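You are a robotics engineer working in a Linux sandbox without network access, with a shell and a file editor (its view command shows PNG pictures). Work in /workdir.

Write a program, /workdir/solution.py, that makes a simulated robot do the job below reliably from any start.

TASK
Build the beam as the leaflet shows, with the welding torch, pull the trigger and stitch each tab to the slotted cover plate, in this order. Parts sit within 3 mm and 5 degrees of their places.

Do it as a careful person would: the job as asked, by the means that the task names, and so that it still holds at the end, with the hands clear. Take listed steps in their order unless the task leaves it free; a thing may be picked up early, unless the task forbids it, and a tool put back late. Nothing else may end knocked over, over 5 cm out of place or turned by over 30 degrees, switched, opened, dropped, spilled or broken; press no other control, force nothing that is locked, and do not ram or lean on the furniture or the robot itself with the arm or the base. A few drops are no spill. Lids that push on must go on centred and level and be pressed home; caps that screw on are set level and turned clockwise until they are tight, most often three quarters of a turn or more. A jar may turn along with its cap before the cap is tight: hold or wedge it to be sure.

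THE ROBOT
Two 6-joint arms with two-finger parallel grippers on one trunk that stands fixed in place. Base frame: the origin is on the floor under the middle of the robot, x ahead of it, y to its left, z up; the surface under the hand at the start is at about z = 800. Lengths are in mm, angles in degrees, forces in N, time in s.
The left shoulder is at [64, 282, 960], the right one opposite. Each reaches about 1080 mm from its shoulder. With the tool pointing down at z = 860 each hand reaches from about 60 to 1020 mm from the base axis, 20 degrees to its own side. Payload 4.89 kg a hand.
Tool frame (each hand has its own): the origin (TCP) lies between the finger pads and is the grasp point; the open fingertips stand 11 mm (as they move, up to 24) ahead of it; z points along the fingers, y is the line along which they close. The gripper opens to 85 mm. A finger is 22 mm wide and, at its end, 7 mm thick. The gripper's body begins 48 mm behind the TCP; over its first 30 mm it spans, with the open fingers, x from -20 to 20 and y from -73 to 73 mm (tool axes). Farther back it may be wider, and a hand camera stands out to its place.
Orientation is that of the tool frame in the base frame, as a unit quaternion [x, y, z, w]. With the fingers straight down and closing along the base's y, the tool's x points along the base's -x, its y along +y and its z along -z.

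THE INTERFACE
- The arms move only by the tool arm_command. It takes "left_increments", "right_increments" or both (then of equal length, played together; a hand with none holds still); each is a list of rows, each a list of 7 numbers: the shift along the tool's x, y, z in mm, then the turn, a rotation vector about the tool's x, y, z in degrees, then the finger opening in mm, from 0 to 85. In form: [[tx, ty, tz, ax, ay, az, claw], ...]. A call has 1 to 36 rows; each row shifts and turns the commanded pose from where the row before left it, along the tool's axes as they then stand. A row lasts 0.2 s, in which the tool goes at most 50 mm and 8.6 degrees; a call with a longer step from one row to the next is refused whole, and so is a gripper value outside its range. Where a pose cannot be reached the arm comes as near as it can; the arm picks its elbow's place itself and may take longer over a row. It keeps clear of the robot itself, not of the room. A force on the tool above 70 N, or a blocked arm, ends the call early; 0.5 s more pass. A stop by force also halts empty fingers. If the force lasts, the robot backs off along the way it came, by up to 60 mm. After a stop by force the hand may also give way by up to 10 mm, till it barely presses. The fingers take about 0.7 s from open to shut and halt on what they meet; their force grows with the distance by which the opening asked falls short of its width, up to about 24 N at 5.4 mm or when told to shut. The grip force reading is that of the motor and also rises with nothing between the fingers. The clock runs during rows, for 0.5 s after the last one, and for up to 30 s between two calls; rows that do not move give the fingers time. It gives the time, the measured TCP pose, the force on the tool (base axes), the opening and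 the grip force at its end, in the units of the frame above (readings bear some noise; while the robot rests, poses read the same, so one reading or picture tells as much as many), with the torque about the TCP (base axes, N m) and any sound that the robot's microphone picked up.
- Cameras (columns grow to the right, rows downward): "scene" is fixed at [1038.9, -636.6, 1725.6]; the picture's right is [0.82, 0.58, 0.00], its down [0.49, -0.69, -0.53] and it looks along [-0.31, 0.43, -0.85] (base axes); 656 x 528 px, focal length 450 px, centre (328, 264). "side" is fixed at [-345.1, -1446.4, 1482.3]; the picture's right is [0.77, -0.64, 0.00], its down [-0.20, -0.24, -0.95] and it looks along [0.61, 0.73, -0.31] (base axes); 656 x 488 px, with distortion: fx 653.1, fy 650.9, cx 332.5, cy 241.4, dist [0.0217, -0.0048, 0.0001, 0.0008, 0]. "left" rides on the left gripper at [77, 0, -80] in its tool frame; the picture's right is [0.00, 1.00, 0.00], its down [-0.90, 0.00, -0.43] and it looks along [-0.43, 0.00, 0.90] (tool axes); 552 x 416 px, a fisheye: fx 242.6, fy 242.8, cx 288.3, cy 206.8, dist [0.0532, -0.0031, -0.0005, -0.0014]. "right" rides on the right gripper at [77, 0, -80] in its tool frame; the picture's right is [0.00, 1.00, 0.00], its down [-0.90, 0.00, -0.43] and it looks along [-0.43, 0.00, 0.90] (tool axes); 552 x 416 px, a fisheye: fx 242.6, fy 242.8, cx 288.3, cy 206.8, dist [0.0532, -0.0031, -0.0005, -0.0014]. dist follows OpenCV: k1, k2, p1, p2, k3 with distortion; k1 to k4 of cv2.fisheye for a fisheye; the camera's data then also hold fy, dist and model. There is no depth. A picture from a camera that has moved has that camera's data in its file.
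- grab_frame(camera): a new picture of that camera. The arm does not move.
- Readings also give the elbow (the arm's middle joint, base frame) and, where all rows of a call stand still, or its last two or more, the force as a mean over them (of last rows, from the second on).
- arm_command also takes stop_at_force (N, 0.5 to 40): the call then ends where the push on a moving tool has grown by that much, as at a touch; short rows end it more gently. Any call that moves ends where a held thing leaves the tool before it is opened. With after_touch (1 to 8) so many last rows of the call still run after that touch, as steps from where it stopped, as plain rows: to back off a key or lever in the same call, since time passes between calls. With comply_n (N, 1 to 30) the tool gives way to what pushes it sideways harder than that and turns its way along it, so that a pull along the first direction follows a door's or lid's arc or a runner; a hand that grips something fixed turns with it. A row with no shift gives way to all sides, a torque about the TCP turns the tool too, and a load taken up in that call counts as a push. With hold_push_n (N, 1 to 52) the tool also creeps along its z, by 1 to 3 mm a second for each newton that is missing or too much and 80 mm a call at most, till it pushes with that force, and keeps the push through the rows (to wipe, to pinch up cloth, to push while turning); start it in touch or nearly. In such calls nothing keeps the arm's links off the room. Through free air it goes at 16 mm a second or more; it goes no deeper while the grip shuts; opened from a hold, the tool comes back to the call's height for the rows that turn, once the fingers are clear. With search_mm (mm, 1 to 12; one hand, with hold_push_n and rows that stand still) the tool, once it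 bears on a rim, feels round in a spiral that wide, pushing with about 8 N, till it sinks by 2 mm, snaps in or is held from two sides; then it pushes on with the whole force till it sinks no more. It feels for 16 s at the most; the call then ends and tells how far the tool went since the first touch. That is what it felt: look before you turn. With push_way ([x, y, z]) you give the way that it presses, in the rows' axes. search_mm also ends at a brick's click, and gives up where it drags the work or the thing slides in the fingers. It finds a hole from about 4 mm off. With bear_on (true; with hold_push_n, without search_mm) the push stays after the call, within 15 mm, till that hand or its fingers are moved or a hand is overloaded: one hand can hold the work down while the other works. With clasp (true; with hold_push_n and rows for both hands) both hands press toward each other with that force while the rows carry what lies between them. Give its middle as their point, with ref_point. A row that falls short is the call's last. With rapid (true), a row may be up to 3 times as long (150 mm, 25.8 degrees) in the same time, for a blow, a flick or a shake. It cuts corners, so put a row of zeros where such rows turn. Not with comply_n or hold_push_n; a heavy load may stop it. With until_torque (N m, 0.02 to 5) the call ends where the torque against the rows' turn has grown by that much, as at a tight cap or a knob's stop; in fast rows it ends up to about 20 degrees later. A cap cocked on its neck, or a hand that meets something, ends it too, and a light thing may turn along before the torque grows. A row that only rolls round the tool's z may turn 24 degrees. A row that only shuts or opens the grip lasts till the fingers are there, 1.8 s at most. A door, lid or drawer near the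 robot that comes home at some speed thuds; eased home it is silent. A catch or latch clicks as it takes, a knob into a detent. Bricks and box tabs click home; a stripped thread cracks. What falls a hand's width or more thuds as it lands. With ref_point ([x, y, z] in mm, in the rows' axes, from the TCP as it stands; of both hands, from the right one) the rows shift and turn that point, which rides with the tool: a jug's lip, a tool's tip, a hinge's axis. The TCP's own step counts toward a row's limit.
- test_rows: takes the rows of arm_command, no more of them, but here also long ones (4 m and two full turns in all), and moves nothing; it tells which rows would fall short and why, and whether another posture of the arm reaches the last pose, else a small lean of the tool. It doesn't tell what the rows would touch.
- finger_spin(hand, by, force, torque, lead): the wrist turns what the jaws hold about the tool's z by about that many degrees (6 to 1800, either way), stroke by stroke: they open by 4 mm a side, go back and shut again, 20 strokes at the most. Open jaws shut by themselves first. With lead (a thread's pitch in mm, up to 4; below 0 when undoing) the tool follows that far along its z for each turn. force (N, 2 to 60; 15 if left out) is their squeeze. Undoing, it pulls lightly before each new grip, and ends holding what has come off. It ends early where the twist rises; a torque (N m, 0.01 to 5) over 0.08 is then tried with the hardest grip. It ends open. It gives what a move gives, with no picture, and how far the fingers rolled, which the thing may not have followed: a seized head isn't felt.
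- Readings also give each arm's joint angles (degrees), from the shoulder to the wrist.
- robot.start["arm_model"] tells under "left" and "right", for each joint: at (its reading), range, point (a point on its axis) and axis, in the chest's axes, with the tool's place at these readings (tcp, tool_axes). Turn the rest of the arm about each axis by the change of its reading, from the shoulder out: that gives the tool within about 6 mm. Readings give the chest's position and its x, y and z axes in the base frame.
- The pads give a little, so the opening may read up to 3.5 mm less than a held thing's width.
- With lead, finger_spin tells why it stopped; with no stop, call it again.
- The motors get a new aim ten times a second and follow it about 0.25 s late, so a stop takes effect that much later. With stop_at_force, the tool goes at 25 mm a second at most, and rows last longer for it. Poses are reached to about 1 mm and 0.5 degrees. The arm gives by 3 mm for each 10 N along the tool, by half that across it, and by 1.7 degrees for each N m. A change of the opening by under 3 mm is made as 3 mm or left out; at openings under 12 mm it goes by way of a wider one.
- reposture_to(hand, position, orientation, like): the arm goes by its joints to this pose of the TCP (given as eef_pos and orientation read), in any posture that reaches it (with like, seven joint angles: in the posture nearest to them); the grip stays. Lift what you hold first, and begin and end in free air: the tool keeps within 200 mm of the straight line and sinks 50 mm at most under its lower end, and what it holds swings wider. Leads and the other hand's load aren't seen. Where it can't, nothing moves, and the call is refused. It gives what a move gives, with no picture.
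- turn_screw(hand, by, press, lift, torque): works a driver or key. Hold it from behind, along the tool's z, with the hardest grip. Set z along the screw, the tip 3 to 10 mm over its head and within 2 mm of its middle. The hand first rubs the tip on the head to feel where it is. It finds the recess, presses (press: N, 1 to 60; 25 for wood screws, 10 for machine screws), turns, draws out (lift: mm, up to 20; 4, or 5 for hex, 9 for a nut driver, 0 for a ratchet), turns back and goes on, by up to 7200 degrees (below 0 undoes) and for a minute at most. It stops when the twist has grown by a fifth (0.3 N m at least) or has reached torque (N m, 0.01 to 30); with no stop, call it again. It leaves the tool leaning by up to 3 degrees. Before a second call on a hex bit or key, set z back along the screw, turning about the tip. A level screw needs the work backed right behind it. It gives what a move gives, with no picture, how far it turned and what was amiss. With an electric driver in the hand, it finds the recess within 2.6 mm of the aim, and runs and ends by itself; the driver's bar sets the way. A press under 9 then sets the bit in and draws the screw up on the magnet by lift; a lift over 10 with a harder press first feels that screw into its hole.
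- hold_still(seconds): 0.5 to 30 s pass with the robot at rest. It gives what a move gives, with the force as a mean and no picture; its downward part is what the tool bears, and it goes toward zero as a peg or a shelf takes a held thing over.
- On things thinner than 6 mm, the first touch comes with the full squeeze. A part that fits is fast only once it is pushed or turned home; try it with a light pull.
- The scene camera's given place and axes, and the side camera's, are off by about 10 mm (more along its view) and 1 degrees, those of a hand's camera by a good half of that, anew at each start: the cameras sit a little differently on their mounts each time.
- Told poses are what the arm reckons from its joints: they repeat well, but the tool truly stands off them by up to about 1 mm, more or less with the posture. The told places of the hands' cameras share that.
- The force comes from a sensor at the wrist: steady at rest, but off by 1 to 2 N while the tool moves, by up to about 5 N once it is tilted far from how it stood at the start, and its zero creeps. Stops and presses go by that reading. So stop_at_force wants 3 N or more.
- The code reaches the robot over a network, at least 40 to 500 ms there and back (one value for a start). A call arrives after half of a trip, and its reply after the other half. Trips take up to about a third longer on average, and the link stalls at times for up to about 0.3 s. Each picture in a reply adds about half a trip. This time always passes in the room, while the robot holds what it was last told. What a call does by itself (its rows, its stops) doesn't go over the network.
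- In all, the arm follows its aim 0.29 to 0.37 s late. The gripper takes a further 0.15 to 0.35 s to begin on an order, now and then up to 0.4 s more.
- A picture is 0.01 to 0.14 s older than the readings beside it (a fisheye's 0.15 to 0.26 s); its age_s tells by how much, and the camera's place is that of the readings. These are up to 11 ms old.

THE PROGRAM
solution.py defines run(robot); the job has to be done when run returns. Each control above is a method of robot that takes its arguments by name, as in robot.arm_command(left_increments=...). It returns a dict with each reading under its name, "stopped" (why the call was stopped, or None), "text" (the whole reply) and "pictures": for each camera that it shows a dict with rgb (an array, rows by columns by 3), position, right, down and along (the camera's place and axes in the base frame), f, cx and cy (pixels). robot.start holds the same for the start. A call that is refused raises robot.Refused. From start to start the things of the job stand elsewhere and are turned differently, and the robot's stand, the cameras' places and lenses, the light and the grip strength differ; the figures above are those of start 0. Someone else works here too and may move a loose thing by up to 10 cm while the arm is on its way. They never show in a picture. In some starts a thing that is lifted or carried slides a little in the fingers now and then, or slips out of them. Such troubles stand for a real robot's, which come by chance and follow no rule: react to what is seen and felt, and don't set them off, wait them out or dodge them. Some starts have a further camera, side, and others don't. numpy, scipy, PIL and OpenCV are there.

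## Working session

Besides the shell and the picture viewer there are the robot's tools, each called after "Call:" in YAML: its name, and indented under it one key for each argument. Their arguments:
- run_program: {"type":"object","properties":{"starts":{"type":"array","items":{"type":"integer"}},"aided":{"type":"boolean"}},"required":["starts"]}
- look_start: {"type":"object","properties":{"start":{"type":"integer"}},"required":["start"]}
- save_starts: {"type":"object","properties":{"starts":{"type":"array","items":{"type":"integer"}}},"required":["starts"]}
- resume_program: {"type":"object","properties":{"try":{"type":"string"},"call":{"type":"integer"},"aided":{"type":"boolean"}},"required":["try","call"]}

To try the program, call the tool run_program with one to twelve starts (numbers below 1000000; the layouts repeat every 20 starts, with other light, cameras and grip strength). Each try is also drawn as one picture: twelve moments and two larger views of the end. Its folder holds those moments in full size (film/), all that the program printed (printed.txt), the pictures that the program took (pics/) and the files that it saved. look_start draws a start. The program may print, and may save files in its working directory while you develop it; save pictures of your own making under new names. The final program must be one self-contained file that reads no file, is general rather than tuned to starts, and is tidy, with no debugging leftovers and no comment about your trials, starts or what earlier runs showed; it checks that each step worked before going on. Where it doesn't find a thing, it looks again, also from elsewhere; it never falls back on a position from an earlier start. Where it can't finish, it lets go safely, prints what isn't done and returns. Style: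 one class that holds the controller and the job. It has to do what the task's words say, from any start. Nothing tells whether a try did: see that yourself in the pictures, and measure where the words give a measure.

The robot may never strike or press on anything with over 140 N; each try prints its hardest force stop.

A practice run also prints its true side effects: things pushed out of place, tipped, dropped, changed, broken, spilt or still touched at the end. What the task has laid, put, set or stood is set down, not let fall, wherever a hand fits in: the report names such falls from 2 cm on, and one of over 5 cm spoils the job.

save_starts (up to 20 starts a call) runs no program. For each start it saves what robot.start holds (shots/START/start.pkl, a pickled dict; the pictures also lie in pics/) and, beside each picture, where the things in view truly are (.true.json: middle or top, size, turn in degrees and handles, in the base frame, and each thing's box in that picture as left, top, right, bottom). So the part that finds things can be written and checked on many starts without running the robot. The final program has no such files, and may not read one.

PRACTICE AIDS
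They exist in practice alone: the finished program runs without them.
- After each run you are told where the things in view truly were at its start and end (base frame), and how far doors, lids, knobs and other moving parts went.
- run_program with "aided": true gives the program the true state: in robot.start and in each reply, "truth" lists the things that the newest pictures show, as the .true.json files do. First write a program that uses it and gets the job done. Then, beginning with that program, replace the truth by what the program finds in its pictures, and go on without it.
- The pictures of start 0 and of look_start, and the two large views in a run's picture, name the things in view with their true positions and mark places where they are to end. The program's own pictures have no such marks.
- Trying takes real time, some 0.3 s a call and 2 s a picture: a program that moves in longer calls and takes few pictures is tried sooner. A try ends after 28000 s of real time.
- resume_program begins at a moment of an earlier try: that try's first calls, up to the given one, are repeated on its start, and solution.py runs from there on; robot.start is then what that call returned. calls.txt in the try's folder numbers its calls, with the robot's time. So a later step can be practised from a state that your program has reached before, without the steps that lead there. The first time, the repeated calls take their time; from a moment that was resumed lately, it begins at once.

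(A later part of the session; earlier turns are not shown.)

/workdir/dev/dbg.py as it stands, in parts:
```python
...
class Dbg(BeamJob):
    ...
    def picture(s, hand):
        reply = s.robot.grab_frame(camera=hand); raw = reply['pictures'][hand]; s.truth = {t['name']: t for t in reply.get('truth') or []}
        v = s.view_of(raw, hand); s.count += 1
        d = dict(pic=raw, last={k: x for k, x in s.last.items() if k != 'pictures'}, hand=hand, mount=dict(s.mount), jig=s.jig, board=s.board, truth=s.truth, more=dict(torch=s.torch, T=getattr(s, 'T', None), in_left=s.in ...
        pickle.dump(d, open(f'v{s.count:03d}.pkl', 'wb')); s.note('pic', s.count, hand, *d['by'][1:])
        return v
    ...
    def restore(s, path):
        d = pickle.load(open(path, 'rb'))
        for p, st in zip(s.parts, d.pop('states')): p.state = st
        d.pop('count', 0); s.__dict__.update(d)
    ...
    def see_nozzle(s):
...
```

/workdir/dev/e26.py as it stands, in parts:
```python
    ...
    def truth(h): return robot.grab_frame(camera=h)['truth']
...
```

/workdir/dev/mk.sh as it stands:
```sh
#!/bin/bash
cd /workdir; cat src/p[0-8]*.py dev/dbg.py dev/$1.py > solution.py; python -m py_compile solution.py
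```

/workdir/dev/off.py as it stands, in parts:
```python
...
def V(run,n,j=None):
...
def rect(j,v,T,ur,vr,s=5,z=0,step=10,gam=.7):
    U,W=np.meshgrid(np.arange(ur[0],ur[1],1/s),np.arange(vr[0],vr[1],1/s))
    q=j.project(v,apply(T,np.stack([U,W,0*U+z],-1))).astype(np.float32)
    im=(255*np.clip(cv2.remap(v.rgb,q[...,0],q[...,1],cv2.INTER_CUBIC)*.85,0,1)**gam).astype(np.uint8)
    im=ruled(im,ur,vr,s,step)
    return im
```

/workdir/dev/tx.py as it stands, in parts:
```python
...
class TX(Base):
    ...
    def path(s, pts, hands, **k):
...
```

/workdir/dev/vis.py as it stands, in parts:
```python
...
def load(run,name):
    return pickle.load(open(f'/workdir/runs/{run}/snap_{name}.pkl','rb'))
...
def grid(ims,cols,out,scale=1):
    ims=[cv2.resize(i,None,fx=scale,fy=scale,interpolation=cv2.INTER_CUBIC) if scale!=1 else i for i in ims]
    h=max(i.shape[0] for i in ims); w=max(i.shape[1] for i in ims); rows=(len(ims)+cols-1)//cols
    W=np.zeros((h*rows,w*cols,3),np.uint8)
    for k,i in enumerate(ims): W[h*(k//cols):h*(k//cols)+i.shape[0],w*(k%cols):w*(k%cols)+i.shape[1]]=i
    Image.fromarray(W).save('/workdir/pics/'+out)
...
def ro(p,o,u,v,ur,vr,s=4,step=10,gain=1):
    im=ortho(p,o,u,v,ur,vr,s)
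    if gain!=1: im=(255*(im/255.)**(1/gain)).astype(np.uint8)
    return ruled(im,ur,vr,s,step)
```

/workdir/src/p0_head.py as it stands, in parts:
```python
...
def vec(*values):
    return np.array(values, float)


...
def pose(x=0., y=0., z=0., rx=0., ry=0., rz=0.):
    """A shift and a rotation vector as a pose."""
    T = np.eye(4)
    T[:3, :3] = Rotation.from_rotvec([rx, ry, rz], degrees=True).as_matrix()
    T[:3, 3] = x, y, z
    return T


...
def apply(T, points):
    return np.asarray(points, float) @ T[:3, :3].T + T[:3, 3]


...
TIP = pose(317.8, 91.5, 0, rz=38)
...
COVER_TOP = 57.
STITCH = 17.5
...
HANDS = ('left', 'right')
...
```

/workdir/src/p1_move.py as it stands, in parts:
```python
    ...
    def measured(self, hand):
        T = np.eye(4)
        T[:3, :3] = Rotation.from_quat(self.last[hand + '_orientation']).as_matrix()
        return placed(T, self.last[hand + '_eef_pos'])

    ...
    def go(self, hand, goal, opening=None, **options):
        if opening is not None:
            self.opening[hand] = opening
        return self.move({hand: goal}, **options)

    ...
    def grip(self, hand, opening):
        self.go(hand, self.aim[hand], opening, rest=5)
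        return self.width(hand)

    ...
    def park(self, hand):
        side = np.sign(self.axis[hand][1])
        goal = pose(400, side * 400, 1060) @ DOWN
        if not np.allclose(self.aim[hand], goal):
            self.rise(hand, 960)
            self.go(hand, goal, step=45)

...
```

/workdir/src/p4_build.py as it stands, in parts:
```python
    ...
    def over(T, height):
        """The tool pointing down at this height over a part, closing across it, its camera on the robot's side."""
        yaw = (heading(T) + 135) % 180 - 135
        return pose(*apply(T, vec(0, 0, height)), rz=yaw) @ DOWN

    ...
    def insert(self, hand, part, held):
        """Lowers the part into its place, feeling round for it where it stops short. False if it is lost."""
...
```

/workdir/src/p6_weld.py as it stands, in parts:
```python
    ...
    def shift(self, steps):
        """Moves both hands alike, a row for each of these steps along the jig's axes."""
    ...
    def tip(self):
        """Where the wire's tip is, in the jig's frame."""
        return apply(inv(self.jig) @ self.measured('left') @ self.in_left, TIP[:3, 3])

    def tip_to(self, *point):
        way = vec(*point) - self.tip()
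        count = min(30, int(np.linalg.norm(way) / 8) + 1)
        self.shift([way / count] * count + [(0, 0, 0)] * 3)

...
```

```bash
cd /workdir; cat dev/show.py dev/crop.py dev/beads.py dev/glow.py; sed -n 1,80p dev/vis.py
```

```text
from off import *
run=sys.argv[1]; ns=[int(a) for a in sys.argv[2:]]
ims=[]
for n in ns:
    j,v=V(run,n); ims.append((255*np.clip(v.rgb*.85,0,1)**.75).astype(np.uint8))
grid(ims,2 if len(ims)<5 else 3,'a.png',1.4 if len(ims)<5 else 1)
from off import *
run=sys.argv[1]; x0,y0,x1,y1,s=[int(a) for a in sys.argv[2].split(',')]; cols=int(sys.argv[3]); ns=[int(a) for a in sys.argv[4:]]
ims=[]
for n in ns:
    j,v=V(run,n); im=cv2.resize(v.raw[y0:y1,x0:x1],None,fx=s,fy=s,interpolation=cv2.INTER_CUBIC); cv2.putText(im,str(n),(5,15),0,.5,(255,255,0),1); ims.append(im)
grid(ims,cols,'a.png',1)
import sys; sys.path.insert(0,'/workdir/dev')
from vis import *
run=sys.argv[1]
p=load(run,'bead')['pic']; q=load(run,'bead2')['pic']
ims=[ro(p,(636,-135,857),(0,1,0),(1,0,0),(-50,50),(-35,35),6),ro(q,(636,-235,857),(0,1,0),(1,0,0),(-50,50),(-35,35),6)][::-1]
ims.append(np.ascontiguousarray(load(run,'panel')['pic']['rgb'][::-1,::-1]))
grid(ims,3,'beads.png',1)
import sys,glob; sys.path.insert(0,'/workdir/dev')
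from vis import *
run=sys.argv[1]; ims=[]
for f in sorted(glob.glob(f'/workdir/runs/{run}/snap_s*.pkl')):
    p=pickle.load(open(f,'rb'))['pic']; q=proj(p,[636,-150,857]).astype(int)
    ims.append(cv2.resize(p['rgb'][q[1]-45:q[1]+35,q[0]-40:q[0]+40],None,fx=4,fy=4,interpolation=cv2.INTER_CUBIC))
grid(ims,6,'glow.png',1)
import numpy as np, cv2, pickle, json
from PIL import Image
def load(run,name):
    return pickle.load(open(f'/workdir/runs/{run}/snap_{name}.pkl','rb'))
def loadpic(path):
    d=json.load(open(path+'.json')); d={k:(np.array(v) if isinstance(v,list) else v) for k,v in d.items()}
    d['rgb']=np.array(Image.open(path+'.png').convert('RGB')); return d
def proj(p,P):
    P=np.asarray(P,float); d=P-np.asarray(p['position'])
    x,y,z=d@np.asarray(p['right']),d@np.asarray(p['down']),d@np.asarray(p['along'])
    fy=p.get('fy',p['f'])
    if p.get('model')=='fisheye':
        r=np.hypot(x,y); th=np.arctan2(r,z); k=p['dist']; t2=th*th
        td=th*(1+t2*(k[0]+t2*(k[1]+t2*(k[2]+t2*k[3])))); s=td/np.maximum(r,1e-9)
        return np.stack([p['cx']+p['f']*x*s,p['cy']+fy*y*s],-1)
    x,y=x/z,y/z
    if 'dist' in p:
        k=p['dist']; r2=x*x+y*y; s=1+r2*(k[0]+r2*(k[1]+r2*k[4]))
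        x,y=x*s+2*k[2]*x*y+k[3]*(r2+2*x*x),y*s+k[2]*(r2+2*y*y)+2*k[3]*x*y
    return np.stack([p['cx']+p['f']*x,p['cy']+fy*y],-1)
def ortho(p,o,u,v,ur,vr,s=4):
    U,V=np.meshgrid(np.arange(ur[0],ur[1],1/s),np.arange(vr[0],vr[1],1/s))
    P=np.asarray(o,float)+U[...,None]*np.asarray(u,float)+V[...,None]*np.asarray(v,float)
    q=proj(p,P).astype(np.float32)
    return cv2.remap(p['rgb'],q[...,0],q[...,1],cv2.INTER_CUBIC)
def grid(ims,cols,out,scale=1):
    ims=[cv2.resize(i,None,fx=scale,fy=scale,interpolation=cv2.INTER_CUBIC) if scale!=1 else i for i in ims]
    h=max(i.shape[0] for i in ims); w=max(i.shape[1] for i in ims); rows=(len(ims)+cols-1)//cols
    W=np.zeros((h*rows,w*cols,3),np.uint8)
    for k,i in enumerate(ims): W[h*(k//cols):h*(k//cols)+i.shape[0],w*(k%cols):w*(k%cols)+i.shape[1]]=i
    Image.fromarray(W).save('/workdir/pics/'+out)
def ruled(im,ur,vr,s,step=10):
    im=im.copy()
    for u in np.arange(np.ceil(ur[0]/step)*step,ur[1],step):
        x=int(round((u-ur[0])*s)); cv2.line(im,(x,0),(x,8),(255,255,0),1); cv2.putText(im,str(int(u)),(x-10,20),0,0.35,(255,255,0),1)
    for v in np.arange(np.ceil(vr[0]/step)*step,vr[1],step):
        y=int(round((v-vr[0])*s)); cv2.line(im,(0,y),(8,y),(255,255,0),1); cv2.putText(im,str(int(v)),(10,y+4),0,0.35,(255,255,0),1)
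    return im
def ro(p,o,u,v,ur,vr,s=4,step=10,gain=1):
    im=ortho(p,o,u,v,ur,vr,s)
    if gain!=1: im=(255*(im/255.)**(1/gain)).astype(np.uint8)
    return ruled(im,ur,vr,s,step)
```

```bash
cd /workdir/dev; python show.py 042 22 24 26 30
```

```text
(no output)
```

View /workdir/pics/a.png

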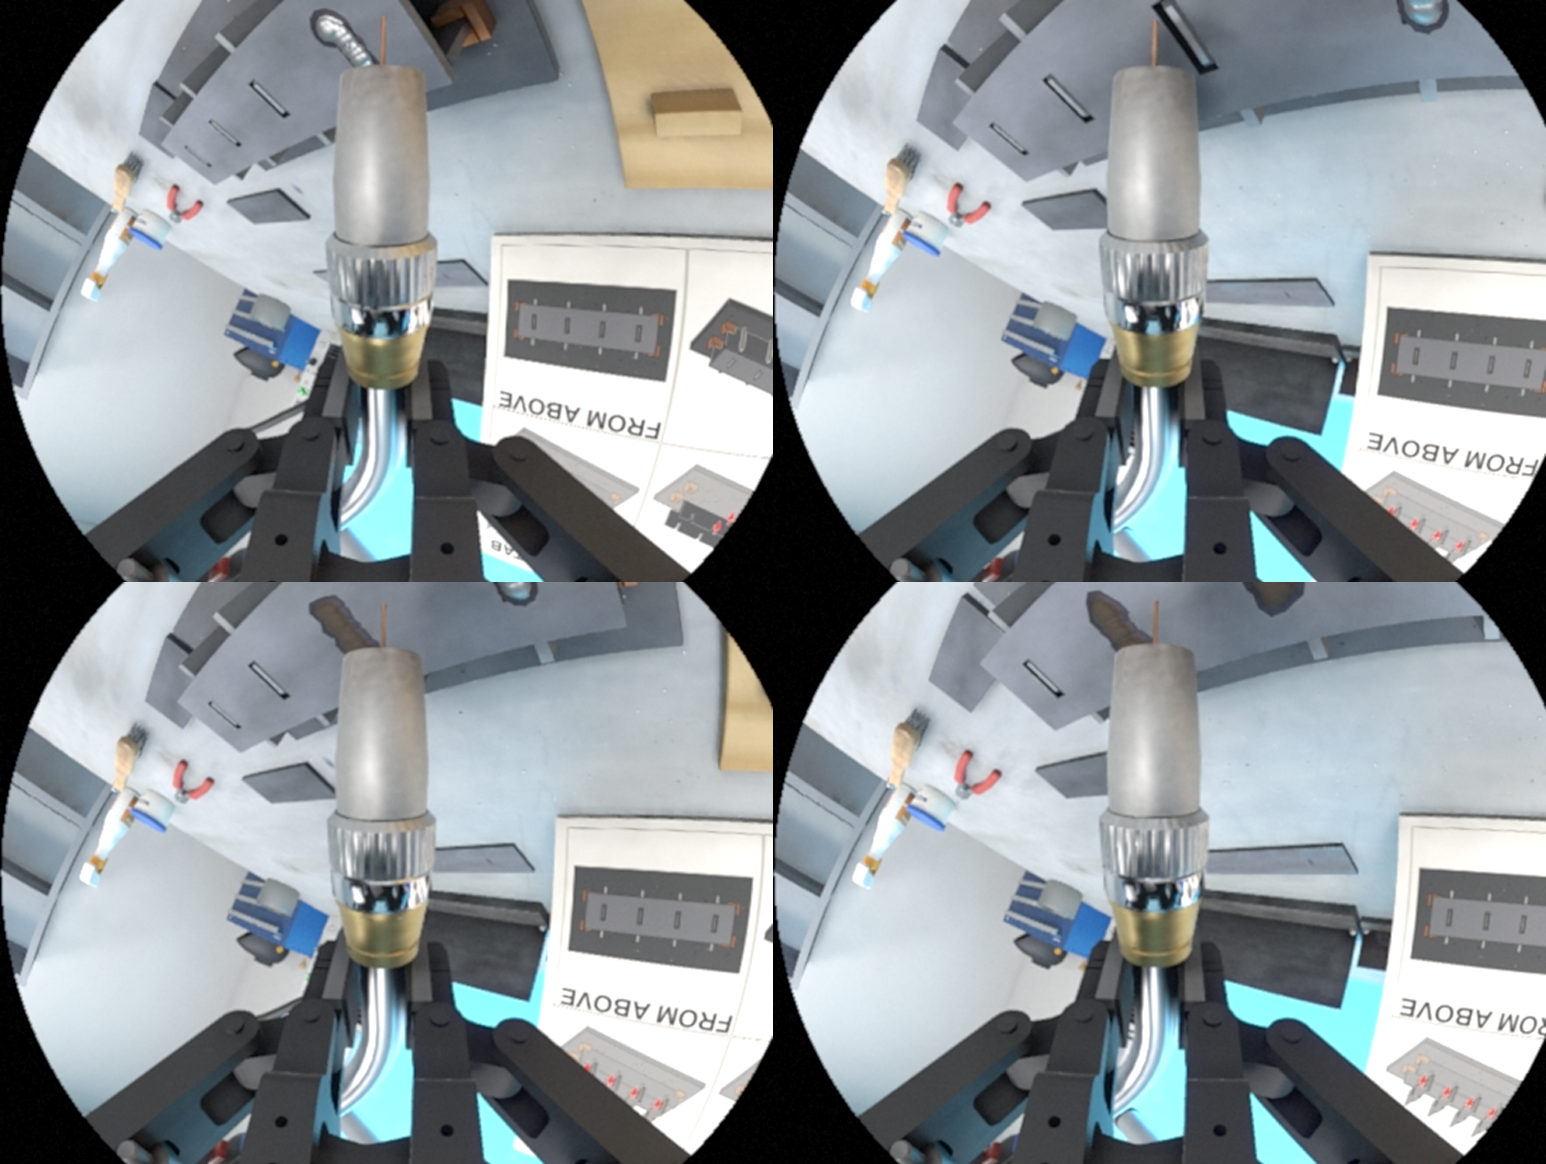

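```bash
cd /workdir; grep -n "wire\|tip \[\|noz err\|covered" runs/038_start6/log.txt | sed -n 6,60p | cut -c1-200; ls runs; for i in 20 21 22 23 24 25 26; do echo "--- e$i"; tail -n 45 dev/e$i.py | head -0; done; ls -la dev/e2*.py
```

```text
12:584s tip [-74.34   8.47  62.96] elev 37.72
15:599s wire [ 0.   -0.03  0.23  0.   -0.41 -0.05] 0.93
17:599s tip [-24.21   7.64  69.9 ] elev 37.46
19:606s wire [ 0.01  0.02  0.06  0.   -0.16 -0.13] 0.95
21:606s tip [-23.98   8.79  62.59] elev 37.3
24:618s wire [ 0.05  0.01  0.13 -0.   -0.3  -0.07] 0.99
26:618s tip [25.07  3.56 70.27] elev 37.07
28:623s wire [ 0.03 -0.02  0.22  0.    0.25  0.07] 0.96
30:623s tip [25.56  2.91 61.63] elev 37.27
33:634s wire [-0.06 -0.01  0.06  0.   -0.75 -0.08] 0.95
35:634s tip [80.06  8.72 70.31] elev 36.65
37:638s wire [-0.01 -0.   -0.04 -0.   -0.01  0.05] 0.94
39:638s tip [79.78  8.31 62.57] elev 36.53
45:664s    ypr [ 14.85 -16.48   0.99] H [ 687.84 -203.78  867.81] tip [521.18  67.78 956.42] trigger [-1.02  0.15 -0.8 ] -0.0  nozzle [-0.79  0.22 -0.5 ] 
49:672s    ypr [ 14.84 -16.66   0.63] H [ 687.74 -203.45  866.45] tip [521.26  67.71 956.61] trigger [-0.97  0.12  0.32] -0.0  nozzle [ 0.17  0.02 -0.78] 
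57:698s    ypr [13.52 -3.59 -0.37] H [ 690.3  -213.29  920.51] tip [527.18  73.67 941.  ] trigger [-0.62 -0.01 -0.41] -0.0
002_start0
003_start0
004_start0
005_start0
006_start0
007_start0
008_start0
009_start0
010_start0
011_start0
012_start0
013_start0
014_start0
015_start0
016_start0
017_start0
018_start0
019_start0
020_start0
021_start0
022_start0
023_start0
024_start0
025_start0
026_start0
027_start0
028_start0
029_start0
030_start1
030_start2
030_start3
030_start4
030_start5
030_start6
030_start7
030_start8
031_start6
032_start6
033_start15
033_start2
033_start6
033_start8
034_start6
035_start6
036_start6
037_start6
038_start6
039_start2
040_start2
041_start2
042_start2
--- e20
--- e21
--- e22
--- e23
--- e24
--- e25
--- e26
-rw-r--r-- 1 agent agent 1202 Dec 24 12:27 dev/e2.py
-rw-r--r-- 1 agent agent  427 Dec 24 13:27 dev/e20.py
-rw-r--r-- 1 agent agent  592 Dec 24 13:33 dev/e21.py
-rw-r--r-- 1 agent agent  264 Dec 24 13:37 dev/e22.py
-rw-r--r-- 1 agent agent  794 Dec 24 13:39 dev/e23.py
-rw-r--r-- 1 agent agent  829 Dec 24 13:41 dev/e24.py
-rw-r--r-- 1 agent agent 1566 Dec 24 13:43 dev/e25.py
-rw-r--r-- 1 agent agent 3317 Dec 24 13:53 dev/e26.py
```

```bash
cd /workdir; cat dev/e26.py | cut -c1-220; echo; cat dev/e25.py | cut -c1-220 | tail -40
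```

```text
def run(robot):
    b = TX(robot); b.quiet = True
    T = robot.start['truth']
    def get(n, T): return [t for t in T if t['name'] == n]
    def truth(h): return robot.grab_frame(camera=h)['truth']
    J = np.array(get('beam jig', T)[0]['centre']); J[2] = 0
    BASE = {'left': A(60, 420, 0), 'right': A(60, -420, 0)}
    PARK = {'left': A(450, 330, 1050), 'right': A(450, -380, 1050)}
    for h in PARK: b.go(h, PARK[h], DOWN)
    def near(T, n, p):
        c = get(n, T)
        return min(c, key=lambda t: np.linalg.norm(np.array(t['centre']) - p)) if c else None
    b.go('left', J + A(-20, 200, 1050), DOWN); T = truth('left')
    rails = sorted(get('long notched rail', T), key=lambda t: t['centre'][1])
    ribs = sorted(get('short cross rib', T), key=lambda t: t['centre'][0])
    jobs = [(rails[0], A(20, 0, 0)), (rails[1], A(-20, 0, 0))] + [(r, A(0, y, 0)) for r, y in zip(ribs, (-75, -25, 25, 75))] + [(get('slotted cover plate', T)[0], A(0, 0, 0))]
    cur = 'left'; ff = []
    for k, (t, off) in enumerate(jobs):
        n = t['name']; p = np.array(t['centre']); q = J + off
        d = {h: max(np.linalg.norm((p - BASE[h])[:2]), np.linalg.norm((q - BASE[h])[:2])) for h in BASE}
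        h = 'left' if d['left'] < 900 else min(d, key=d.get)
        if cur and cur != h: b.go(cur, PARK[cur], DOWN)
        cur = h
        zp, zq, op = (838, 863, 70) if 'cover' in n else (855, 856, 22)
        Rp = Rz(t['yaw']) @ DOWN; Rq = DOWN if 'rib' in n else Rz(-90) @ DOWN
        b.go(h, A(p[0], p[1], 920), Rp, g=op)
        tt = truth(h); t2 = near(tt, n, p)
        if np.linalg.norm(np.array(t2['centre']) - t['centre']) > 1: print(k, 'MOVED', t['centre'], t['yaw'], t2['centre'], t2['yaw'], t2['tilt']); b.snap(h, f'moved{k}')
        p = np.array(t2['centre']); Rp = Rz(t2['yaw']) @ DOWN
        b.go(h, A(p[0], p[1], 900), Rp, g=op)
        b.go(h, A(p[0], p[1], zp), Rp, step=10, stop_at_force=8)
        b.go(h, g=0, still=5); ff.append(b.last[h + '_finger_force']); dz = p[2] - zp
        def hand_off(tag):
            tt = truth(h); P, R = b.pose(h); t3 = near(tt, n, P - A(0, 0, 25)); e = np.array(t3['centre']) - P - A(0, 0, dz)
            if np.linalg.norm(e) > 1.8 or t3['tilt'] > 1.5: print(k, tag, 'in hand', (R.T @ e).round(1), 'tilt', t3['tilt'], 'w', b.last[h + '_grip_width'], b.last[h + '_finger_force'], t3['centre'], extra(b.last)); b.sn
            jig = get('beam jig', tt)
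            if jig and np.linalg.norm((jig[0]['centre'] - J)[:2]) > 1.5: print(k, 'JIG', jig[0]['centre'], jig[0]['yaw'])
            return e
        b.go(h, A(p[0], p[1], 910), step=15); hand_off('lift')
        b.go(h, A(q[0], q[1], 910), Rq, still=1); e = hand_off('carry') * [1, 1, 0]
        if np.linalg.norm(e) < 1.6: e = e * 0
        if np.linalg.norm(e) > 30: print('lost'); return
        b.go(h, A(q[0], q[1], zq - 3) - e, step=4, stop_at_force=8)
        if abs(b.pose(h)[0][2] - zq - 1.5) > 2: print(k, 'end', (b.pose(h)[0] - A(q[0], q[1], zq)).round(1), b.last[h + '_force'])
        b.go(h, g=op if 'cover' in n else 16, still=3)
        b.go(h, b.aim[h][0] * [1, 1, 0] + A(0, 0, 910), step=15)
    b.go(cur, PARK[cur], DOWN)
    b.go('right', J + A(150, -230, 950), DOWN); t = get('welding torch', truth('right'))
    print('ff', ff, 'torch', t and t[0]['centre'] - J)

def run(robot):
    b = TX(robot); b.quiet = True
    B = ('left', 'right')
    b.O, b.F = A(760, -375, 870), tframe(2.5, -16.2, -1); b.adopt(b.O, b.F); b.grip['right'] = 70
    import io, contextlib
    def hush(f, *a, **k):
        with contextlib.redirect_stdout(io.StringIO()): return f(*a, **k)
    def line(tag):
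        b.est(('scene', 'left')); r = b.last
        print(tag, angles(b.F), 'in', (b.pose('right')[1].T @ (b.O + b.F @ A(40, 0, 0) - b.pose('right')[0])).round(1), 'l', (b.F.T @ (b.pose('left')[0] - b.O)).round(0), 'Fr', (b.F.T @ r['right_force']).round(0), 'Tr', 
    for ypr in ((-8, 30, 28), (-12, 20, 45), (-3, 42, 18), (-14, 12, 58)):
        hush(b.deep, 40, 22); line('grip'); O0, F0 = b.O.copy(), b.F.copy(); a0 = dict(b.aim)
        way = [(A(2, -4, 0), (670, -80, 955)), (A(*ypr) * .35, (660, -120, 930)), (A(*ypr) * .7, (645, -150, 905)), (A(*ypr), (635, -160, 880))]
        for q, p in way: hush(b.tip_to, p, tframe(*q), hands=B)
        line(str(ypr))
        for k in range(3):
            for y in (-110, -160, -210, -260):
                hush(b.tip_to, (635, y, 880), hands=B); hush(b.tip_to, (635, y, 868), hands=B, still=5)
            line('   ')
        for q, p in way[::-1]: hush(b.tip_to, p, tframe(*q), hands=B)
        b.both(a0, 10, still=2); b.O, b.F = O0, F0; line('back')
        b.go('right', g=70, still=5); b.est(('scene', 'left'))
```

```bash
cd /workdir; cat > dev/r6.py <<'E'
def run(robot):
    j = Dbg(robot)
    j.restore('/workdir/runs/033_start2/built.pkl')
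    d = pickle.load(open('/workdir/runs/042_start2/v022.pkl', 'rb'))
    j.jig = d['jig']; j.in_left = d['more']['in_left']
    j.last = robot.hold_still(seconds=.5)
    j.aim = {h: j.measured(h) for h in HANDS}; j.opening = {h: 0. for h in HANDS}
    def one(x, depth):
        j.tip_to(x, STITCH / 2, COVER_TOP + 20)
        for _ in range(2):
            j.tip_to(x, STITCH / 2, COVER_TOP + 6); j.see_nozzle()
        a = j.tip(); f0 = vec(*j.last['left_force']) + j.last['right_force']
        down = vec(x, STITCH / 2, COVER_TOP - depth) - a
        j.shift([down / 3] * 3 + [(0, -STITCH / 22, 0)] * 22)
        f1 = vec(*j.last['left_force']) + j.last['right_force']; b = j.tip(); txt = [l for l in j.last['text'].split('\n') if 'heard' in l]
        j.shift([(0, 0, 6 + depth)] + [(0, 0, 0)] * 3)
        j.see_nozzle(); c = j.tip()
        n = j.truth.get('gas nozzle')
        print(x, depth, 'before', a, 'end', b, 'after', c, 'df', f1 - f0, txt, 'noz err', n and vec(*n['centre']) - apply(j.measured('left') @ j.in_left @ TIP, (-31.5, 0, 0)))
        j.tip_to(x, 0, COVER_TOP + 20)
    j.see_nozzle()
    for x, depth in ((58, -2), (42, -1), (25, -1), (8, 0), (-8, 1), (-25, 0), (-42, 2), (-58, 3), (-75, 1)):
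        one(x, depth)
    j.tip_to(-20, 0, COVER_TOP + 60); j.picture('left')
    j.tip_to(40, 0, COVER_TOP + 60); j.picture('left')
    j.tip_to(100, 0, COVER_TOP + 60); j.picture('left')
    j.picture('right'); robot.grab_frame(camera='scene')
E
dev/mk.sh r6
```

```text
(no output)
```

Call:
resume_program:
  try: "042_start2"
  call: 272
  aided: true

```text
start 2: the program ran to its end; ended at 725 s after 91 calls; force stops 0; side effects: torch trigger is still touched; picture: runs/043_start2/film.png
truly, at the start (base frame, mm): long notched rail middle [601.0, 245.0, 829.0], turned 1.0 degrees; long notched rail middle [602.0, 205.0, 829.0], turned 1.0 degrees; short cross rib middle [522.0, 134.0, 831.0], turned -89.0 degrees; short cross rib middle [576.0, 135.0, 831.0], turned -89.0 degrees; short cross rib middle [630.0, 135.0, 831.0], turned -89.0 degrees; short cross rib middle [684.0, 136.0, 831.0], turned -89.0 degrees; slotted cover plate middle [604.0, 39.0, 827.0], turned 1.0 degrees; welding torch middle [745.0, -291.0, 814.0], turned -144.0 degrees; beam parts board middle [603.0, 133.0, 812.0], turned -89.0 degrees; welding magnet middle [555.0, 326.0, 808.0], turned 10.0 degrees; trigger mode dial middle [730.0, 445.0, 1068.0], turned to 0.0 degrees (shut 0.0, open 70.0); steel test coupon middle [550.0, -335.0, 803.0], turned -86.0 degrees; beam jig middle [585.0, -135.0, 813.0], turned -90.0 degrees; steel test coupon middle [695.0, -348.0, 803.0], turned -95.0 degrees; torch trigger middle [761.0, -368.0, 815.0], slid to -0.0 (shut 0.0, open 4.0); gas nozzle middle [720.0, -117.0, 813.0], turned -144.0 degrees
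truly, at the end (base frame, mm): long notched rail middle [565.0, -135.0, 832.0], turned -90.0 degrees; long notched rail middle [605.0, -135.0, 832.0], turned -90.0 degrees; short cross rib middle [585.0, -210.0, 834.0], turned 0.0 degrees; short cross rib middle [585.0, -160.0, 835.0], turned 0.0 degrees; short cross rib middle [586.0, -110.0, 834.0], turned 0.0 degrees; short cross rib middle [586.0, -61.0, 834.0], turned 0.0 degrees; slotted cover plate middle [586.0, -136.0, 855.0], turned -90.0 degrees; welding torch middle [685.0, -129.0, 1071.0], turned -166.0 degrees; torch trigger middle [724.0, -175.0, 1122.0], slid to 0.0 (shut 0.0, open 4.0); gas nozzle middle [609.0, -29.0, 948.0], turned -166.0 degrees; beam jig middle [585.0, -135.0, 813.0], turned -90.0 degrees; leaflet middle [865.0, 110.0, 933.0], turned -90.0 degrees; beam parts board middle [603.0, 133.0, 812.0], turned -89.0 degrees; steel test coupon middle [695.0, -348.0, 803.0], turned -95.0 degrees; flat steel plate middle [857.0, -292.0, 803.0], turned -82.0 degrees; steel test coupon middle [550.0, -335.0, 803.0], turned -86.0 degrees
truly, parts that move: trigger mode dial turns from 0 (shut) to 70 (open) degrees: 0 at the start, 0 to 0 on the way, 0 at the end; torch trigger slides from 0 (shut) to 4 (open) mm: -0 at the start, -0 to 4.1 on the way, 0 at the end; gas test button slides from 0 (shut) to 4 (open) mm: -0 at the start, -0 to -0 on the way, -0 at the end
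58 -2 before [58.52  8.61 62.95] end [57.07 -9.31 58.51] after [56.29 -9.12 61.54] df [-0.2 -0.7 -1.6] [] noz err [ 0.73 -0.75 -0.56]
42 -1 before [42.11  8.76 62.67] end [ 41.37 -10.04  57.63] after [ 40.9  -10.15  61.86] df [-1.1  0.7  0.4] [] noz err [ 0.75 -0.63 -0.99]
25 -1 before [24.86  9.62 62.94] end [23.8  -9.56 57.94] after [22.43 -9.9  61.48] df [-0.4  0.5 -0.5] [] noz err [ 0.9  -1.38 -0.55]
8 0 before [ 8.95  8.98 63.48] end [ 6.65 -8.94 56.75] after [ 8.25 -8.43 63.62] df [-0.6 -0.4  1.2] [] noz err [ 0.33 -1.39 -1.03]
-8 1 before [-8.02  8.3  63.08] end [-8.71 -8.21 56.25] after [-7.89 -8.1  63.32] df [-1.5 -1.2  3.8] [] noz err [ 0.55 -1.08 -0.53]
-25 0 before [-25.48   8.36  62.72] end [-26.01  -9.36  56.99] after [-26.99  -9.05  62.15] df [-0.9  0.2  0.1] [] noz err [ 0.66 -1.35 -0.53]
-42 2 before [-41.98   9.06  63.31] end [-43.17  -9.84  54.64] after [-38.58  -8.29  65.69] df [-1.5  1.6 -0.2] [] noz err [ 0.86 -0.39 -0.87]
-58 3 before [-57.66   8.4   63.13] end [-59.6  -10.04  54.05] after [-48.93  -7.53  70.31] df [-1.3 -1.1 -1.3] [] noz err [ 0.05 -1.22 -1.16]
-75 1 before [-74.65   8.47  62.88] end [-76.66  -8.59  57.29] after [-74.15  -6.91  65.08] df [-0.5  0.   1.6] [] noz err [ 0.35 -1.53 -1.08]
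```

```bash
cd /workdir/dev; grep -v " pic " ../runs/043_start2/log.txt | cut -c1-200 | awk 'NR%3==1'; ls ../runs/043_start2/v*.pkl | tail -5; cat > t19.py <<'E'
from off import *
run=sys.argv[1]; ims=[]
for n in [int(a) for a in sys.argv[2:]]:
    j,v=V(run,n); ims.append(rect(j,v,j.jig,(-105,105),(-30,30),6,57))
grid(ims,1,'a.png')
E
python t19.py 043 29 30 31
```

```text
548s wire [ 1.22 -0.76  4.06  3.31 -8.69  0.45] 0.84 elev 43.65 [-6.1, 12.7, -3.7] [7.4, -13.9, -8.1] -0.48 15.8 40.7
564s wire [ 1.14 -0.78  5.05  3.29 -7.74  0.72] 0.86 elev 44.35 [-6.2, 14.5, -3.8] [7.7, -15.3, -6.9] -0.47 15.8 40.0
581s wire [ 1.45 -0.78  5.11  3.27 -7.17  0.92] 0.87 elev 44.64 [-6.2, 14.9, -5.3] [7.8, -16.5, -6.8] -0.49 15.5 40.0
598s wire [ 1.56 -0.83  5.31  3.25 -7.06  1.32] 0.83 elev 44.48 [-5.8, 15.0, -7.0] [7.4, -18.0, -4.7] -0.36 15.5 40.0
616s wire [  1.81  -0.83   5.02   3.32 -11.89   1.1 ] 0.85 elev 40.37 [-5.8, 16.9, -7.8] [7.3, -19.5, -3.5] -0.5 15.5 40.0
634s wire [  2.01  -0.77   5.53   3.33 -12.34   0.99] 0.91 elev 39.9 [-6.3, 18.3, -10.2] [8.2, -19.7, -1.4] -0.51 15.5 40.3
651s wire [  2.33  -0.72   6.37   3.28 -11.64   1.45] 0.82 elev 40.32 [-6.0, 18.6, -10.4] [8.2, -20.1, -1.3] -0.49 15.5 40.7
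669s wire [  2.72  -0.68   6.45   3.37 -14.99   0.9 ] 0.88 elev 37.51 [-6.7, 18.6, -11.5] [9.2, -19.1, -1.5] -0.51 15.5 40.7
687s wire [  4.16  -0.84   7.78   3.65 -21.56  -0.7 ] 0.78 elev 32.34 [-6.6, 18.4, -11.2] [8.5, -19.2, -1.9] -0.57 16.6 39.6
709s wire [  6.47  -1.01   9.85   3.61 -23.5   -0.57] 0.8 elev 30.52 [-5.3, 17.5, -8.0] [8.6, -17.0, -3.2] -0.68 16.6 40.0
../runs/043_start2/v028.pkl
../runs/043_start2/v029.pkl
../runs/043_start2/v030.pkl
../runs/043_start2/v031.pkl
../runs/043_start2/v032.pkl
```

View /workdir/pics/a.png

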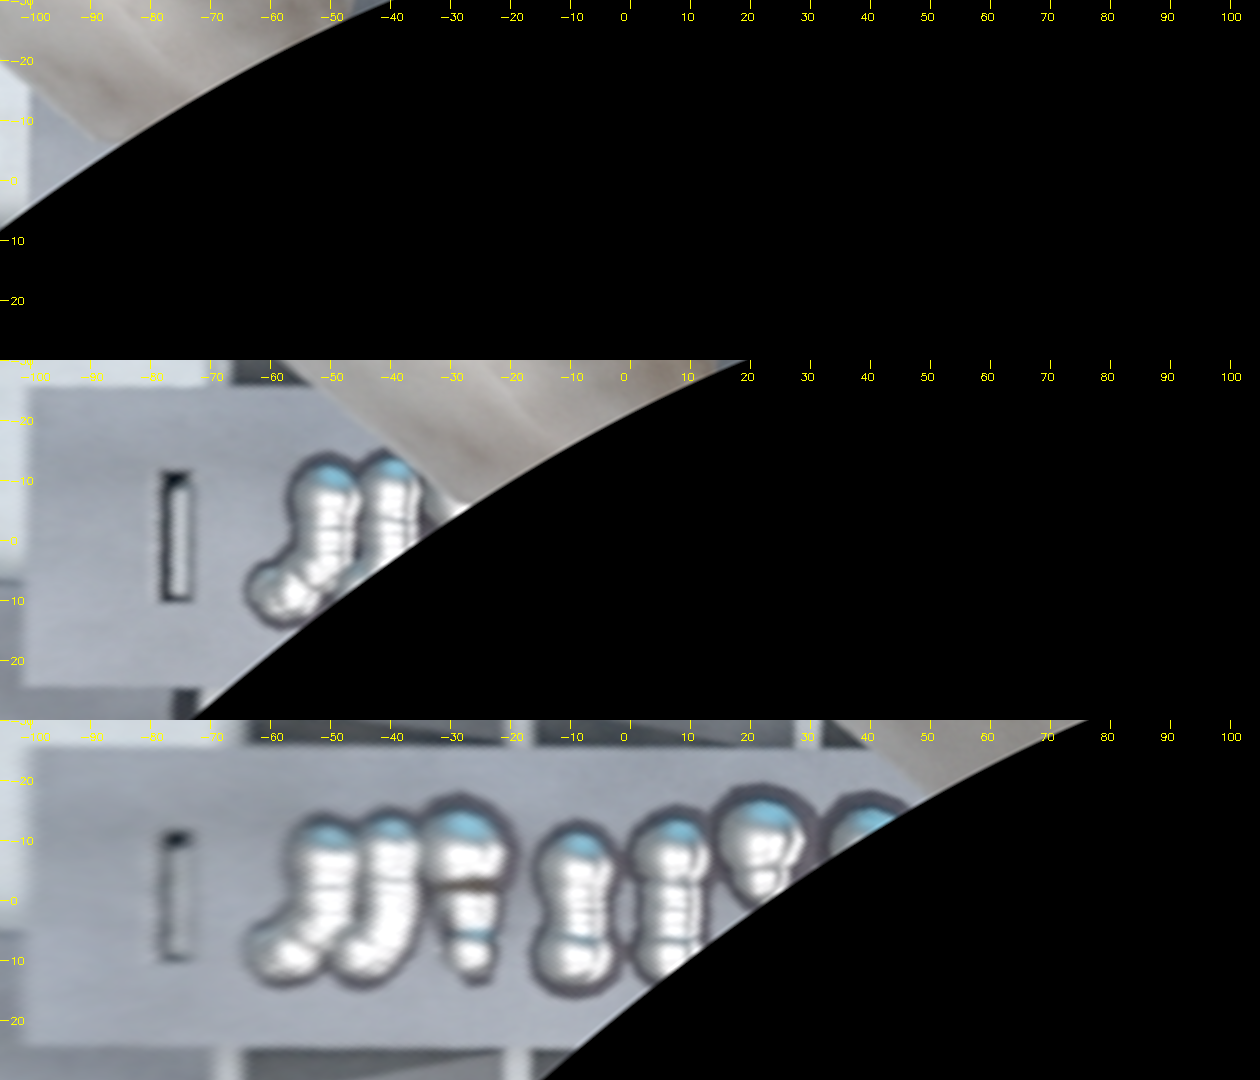

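```bash
cd /workdir; tail -3 runs/042_start2/calls.txt; cat > dev/r7.py <<'E'
def run(robot):
    j = Dbg(robot)
    j.restore('/workdir/runs/033_start2/built.pkl')
    j.last = robot.hold_still(seconds=.5)
    j.aim = {h: j.measured(h) for h in HANDS}; j.opening = {h: 85. for h in HANDS}
    j.park('right'); j.park('left')
    g = j.over(j.jig @ pose(z=52), 13)
    j.go('left', pose(z=60) @ g, 70); j.go('left', g, step=10); j.grip('left', 0); j.go('left', pose(z=60) @ g, step=5, rest=3)
    print(j.last['left_force'])
    j.picture('left')
E
dev/mk.sh r7; cd dev; python show.py 043 31 32
```

```text
493 1006.4 s arm_command
494 1006.7 s grab_frame
495 1010.5 s arm_command
```

View /workdir/pics/a.png

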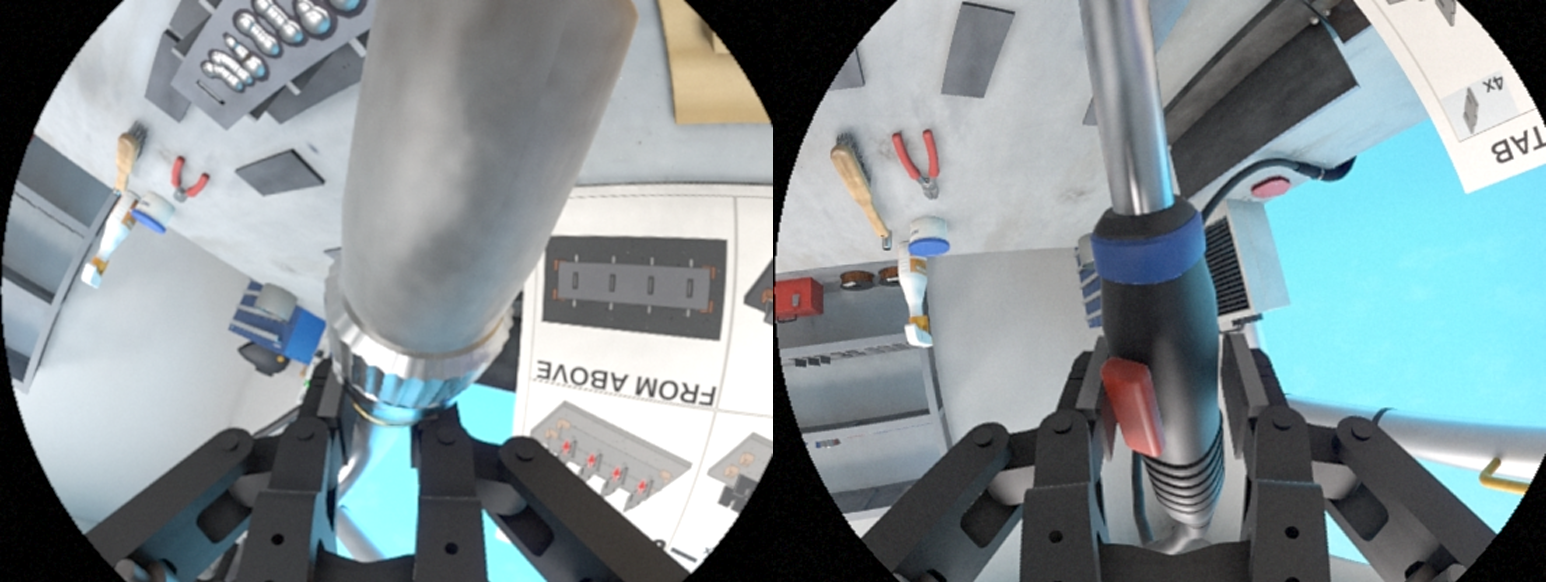

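Call:
resume_program:
  try: "042_start2"
  call: 495
  aided: true

```text
start 2: the program ran to its end; ended at 1033 s after 9 calls; force stops 0; side effects: beam cover is still touched; picture: runs/044_start2/film.png
truly, at the start (base frame, mm): long notched rail middle [601.0, 245.0, 829.0], turned 1.0 degrees; long notched rail middle [602.0, 205.0, 829.0], turned 1.0 degrees; short cross rib middle [522.0, 134.0, 831.0], turned -89.0 degrees; short cross rib middle [576.0, 135.0, 831.0], turned -89.0 degrees; short cross rib middle [630.0, 135.0, 831.0], turned -89.0 degrees; short cross rib middle [684.0, 136.0, 831.0], turned -89.0 degrees; slotted cover plate middle [604.0, 39.0, 827.0], turned 1.0 degrees; welding torch middle [745.0, -291.0, 814.0], turned -144.0 degrees; beam parts board middle [603.0, 133.0, 812.0], turned -89.0 degrees; welding magnet middle [555.0, 326.0, 808.0], turned 10.0 degrees; trigger mode dial middle [730.0, 445.0, 1068.0], turned to 0.0 degrees (shut 0.0, open 70.0); steel test coupon middle [550.0, -335.0, 803.0], turned -86.0 degrees; beam jig middle [585.0, -135.0, 813.0], turned -90.0 degrees; steel test coupon middle [695.0, -348.0, 803.0], turned -95.0 degrees; torch trigger middle [761.0, -368.0, 815.0], slid to -0.0 (shut 0.0, open 4.0); gas nozzle middle [720.0, -117.0, 813.0], turned -144.0 degrees
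truly, at the end (base frame, mm): long notched rail middle [566.0, -136.0, 832.0], turned -90.0 degrees; long notched rail middle [606.0, -135.0, 832.0], turned -90.0 degrees; short cross rib middle [586.0, -210.0, 834.0], turned 0.0 degrees; short cross rib middle [586.0, -161.0, 895.0], turned 0.0 degrees; short cross rib middle [586.0, -111.0, 895.0], turned 0.0 degrees; short cross rib middle [586.0, -61.0, 894.0], turned 0.0 degrees; slotted cover plate middle [587.0, -136.0, 915.0], turned -90.0 degrees; welding torch middle [742.0, -292.0, 814.0], turned -144.0 degrees; beam jig middle [585.0, -135.0, 813.0], turned -90.0 degrees; gas nozzle middle [717.0, -118.0, 813.0], turned -144.0 degrees; steel test coupon middle [550.0, -335.0, 803.0], turned -86.0 degrees; steel test coupon middle [695.0, -348.0, 803.0], turned -95.0 degrees; beam parts board middle [603.0, 133.0, 812.0], turned -89.0 degrees; torch trigger middle [759.0, -369.0, 815.0], slid to -0.0 (shut 0.0, open 4.0); wire brush middle [545.0, -600.0, 820.0], turned 93.0 degrees; flat steel plate middle [857.0, -292.0, 803.0], turned -82.0 degrees
truly, parts that move: trigger mode dial turns from 0 (shut) to 70 (open) degrees: 0 at the start, 0 to 0 on the way, 0 at the end; torch trigger slides from 0 (shut) to 4 (open) mm: -0 at the start, -0 to 4.1 on the way, -0 at the end; gas test button slides from 0 (shut) to 4 (open) mm: -0 at the start, -0 to -0 on the way, -0 at the end
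[0.8, 1.0, -6.0]
```

```bash
cd /workdir; ls runs/*/snap_panel*.pkl; cd dev; cat > t20.py <<'E'
import sys,glob; sys.path.insert(0,'/workdir/dev')
from vis import *
ims=[]
for f in sorted(glob.glob('/workdir/runs/*/snap_panel.pkl')):
    run=f.split('/')[-2]
    try:
        p=load(run,'bead')['pic']; q=load(run,'bead2')['pic']
        a=[ro(p,(636,-135,857),(0,1,0),(1,0,0),(-50,50),(-30,30),4),ro(q,(636,-235,857),(0,1,0),(1,0,0),(-50,50),(-30,30),4)][::-1]
    except Exception as e: a=[np.zeros((10,10,3),np.uint8)]*2
    im=np.ascontiguousarray(load(run,'panel')['pic']['rgb'][::-1,::-1][60:300,80:400]); cv2.putText(im,run,(5,15),0,.5,(255,255,0),1)
    ims+=a+[im]
grid(ims,3,'a.png',1)
E
python t20.py
```

```text
runs/011_start0/snap_panel.pkl
runs/013_start0/snap_panel.pkl
runs/015_start0/snap_panel.pkl
runs/020_start0/snap_panel.pkl
runs/021_start0/snap_panel.pkl
runs/022_start0/snap_panel.pkl
runs/023_start0/snap_panel.pkl
```

View /workdir/pics/a.png

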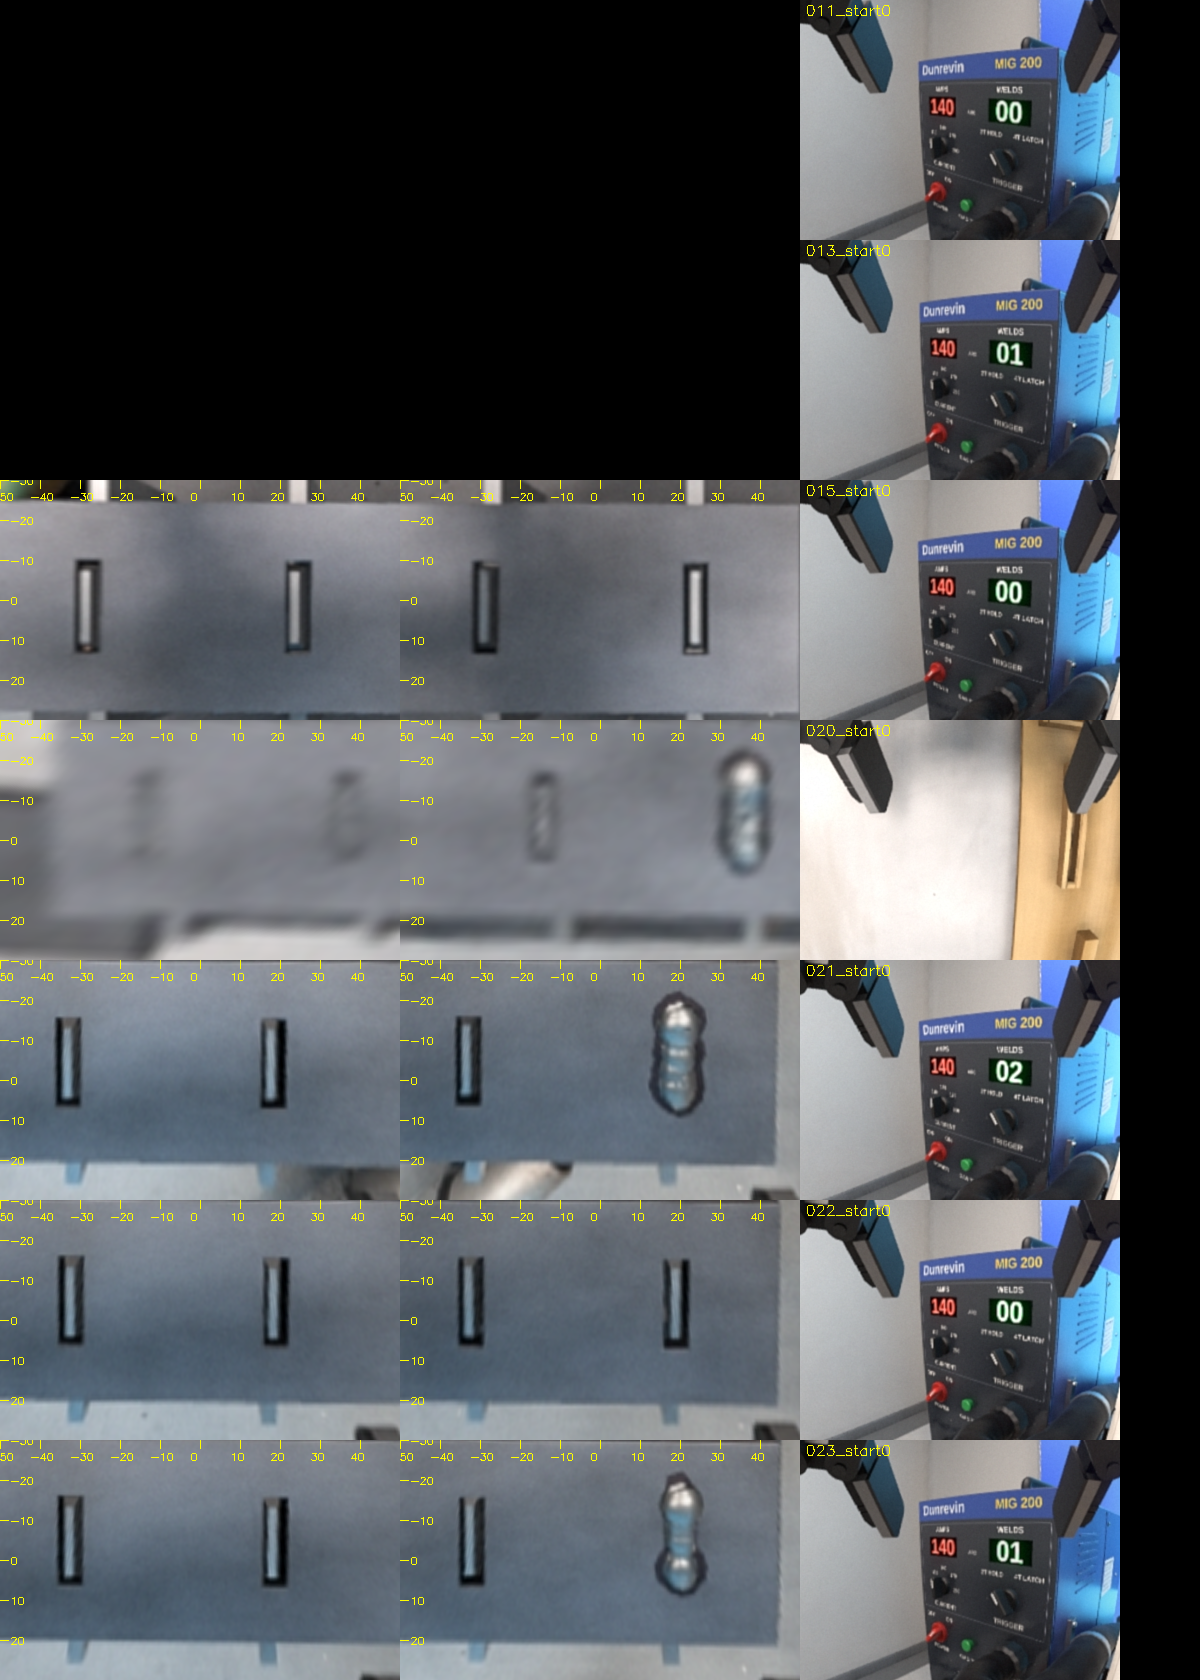

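```bash
cd /workdir/dev; python t19.py 043 8 11 14 17
```

```text
(no output)
```

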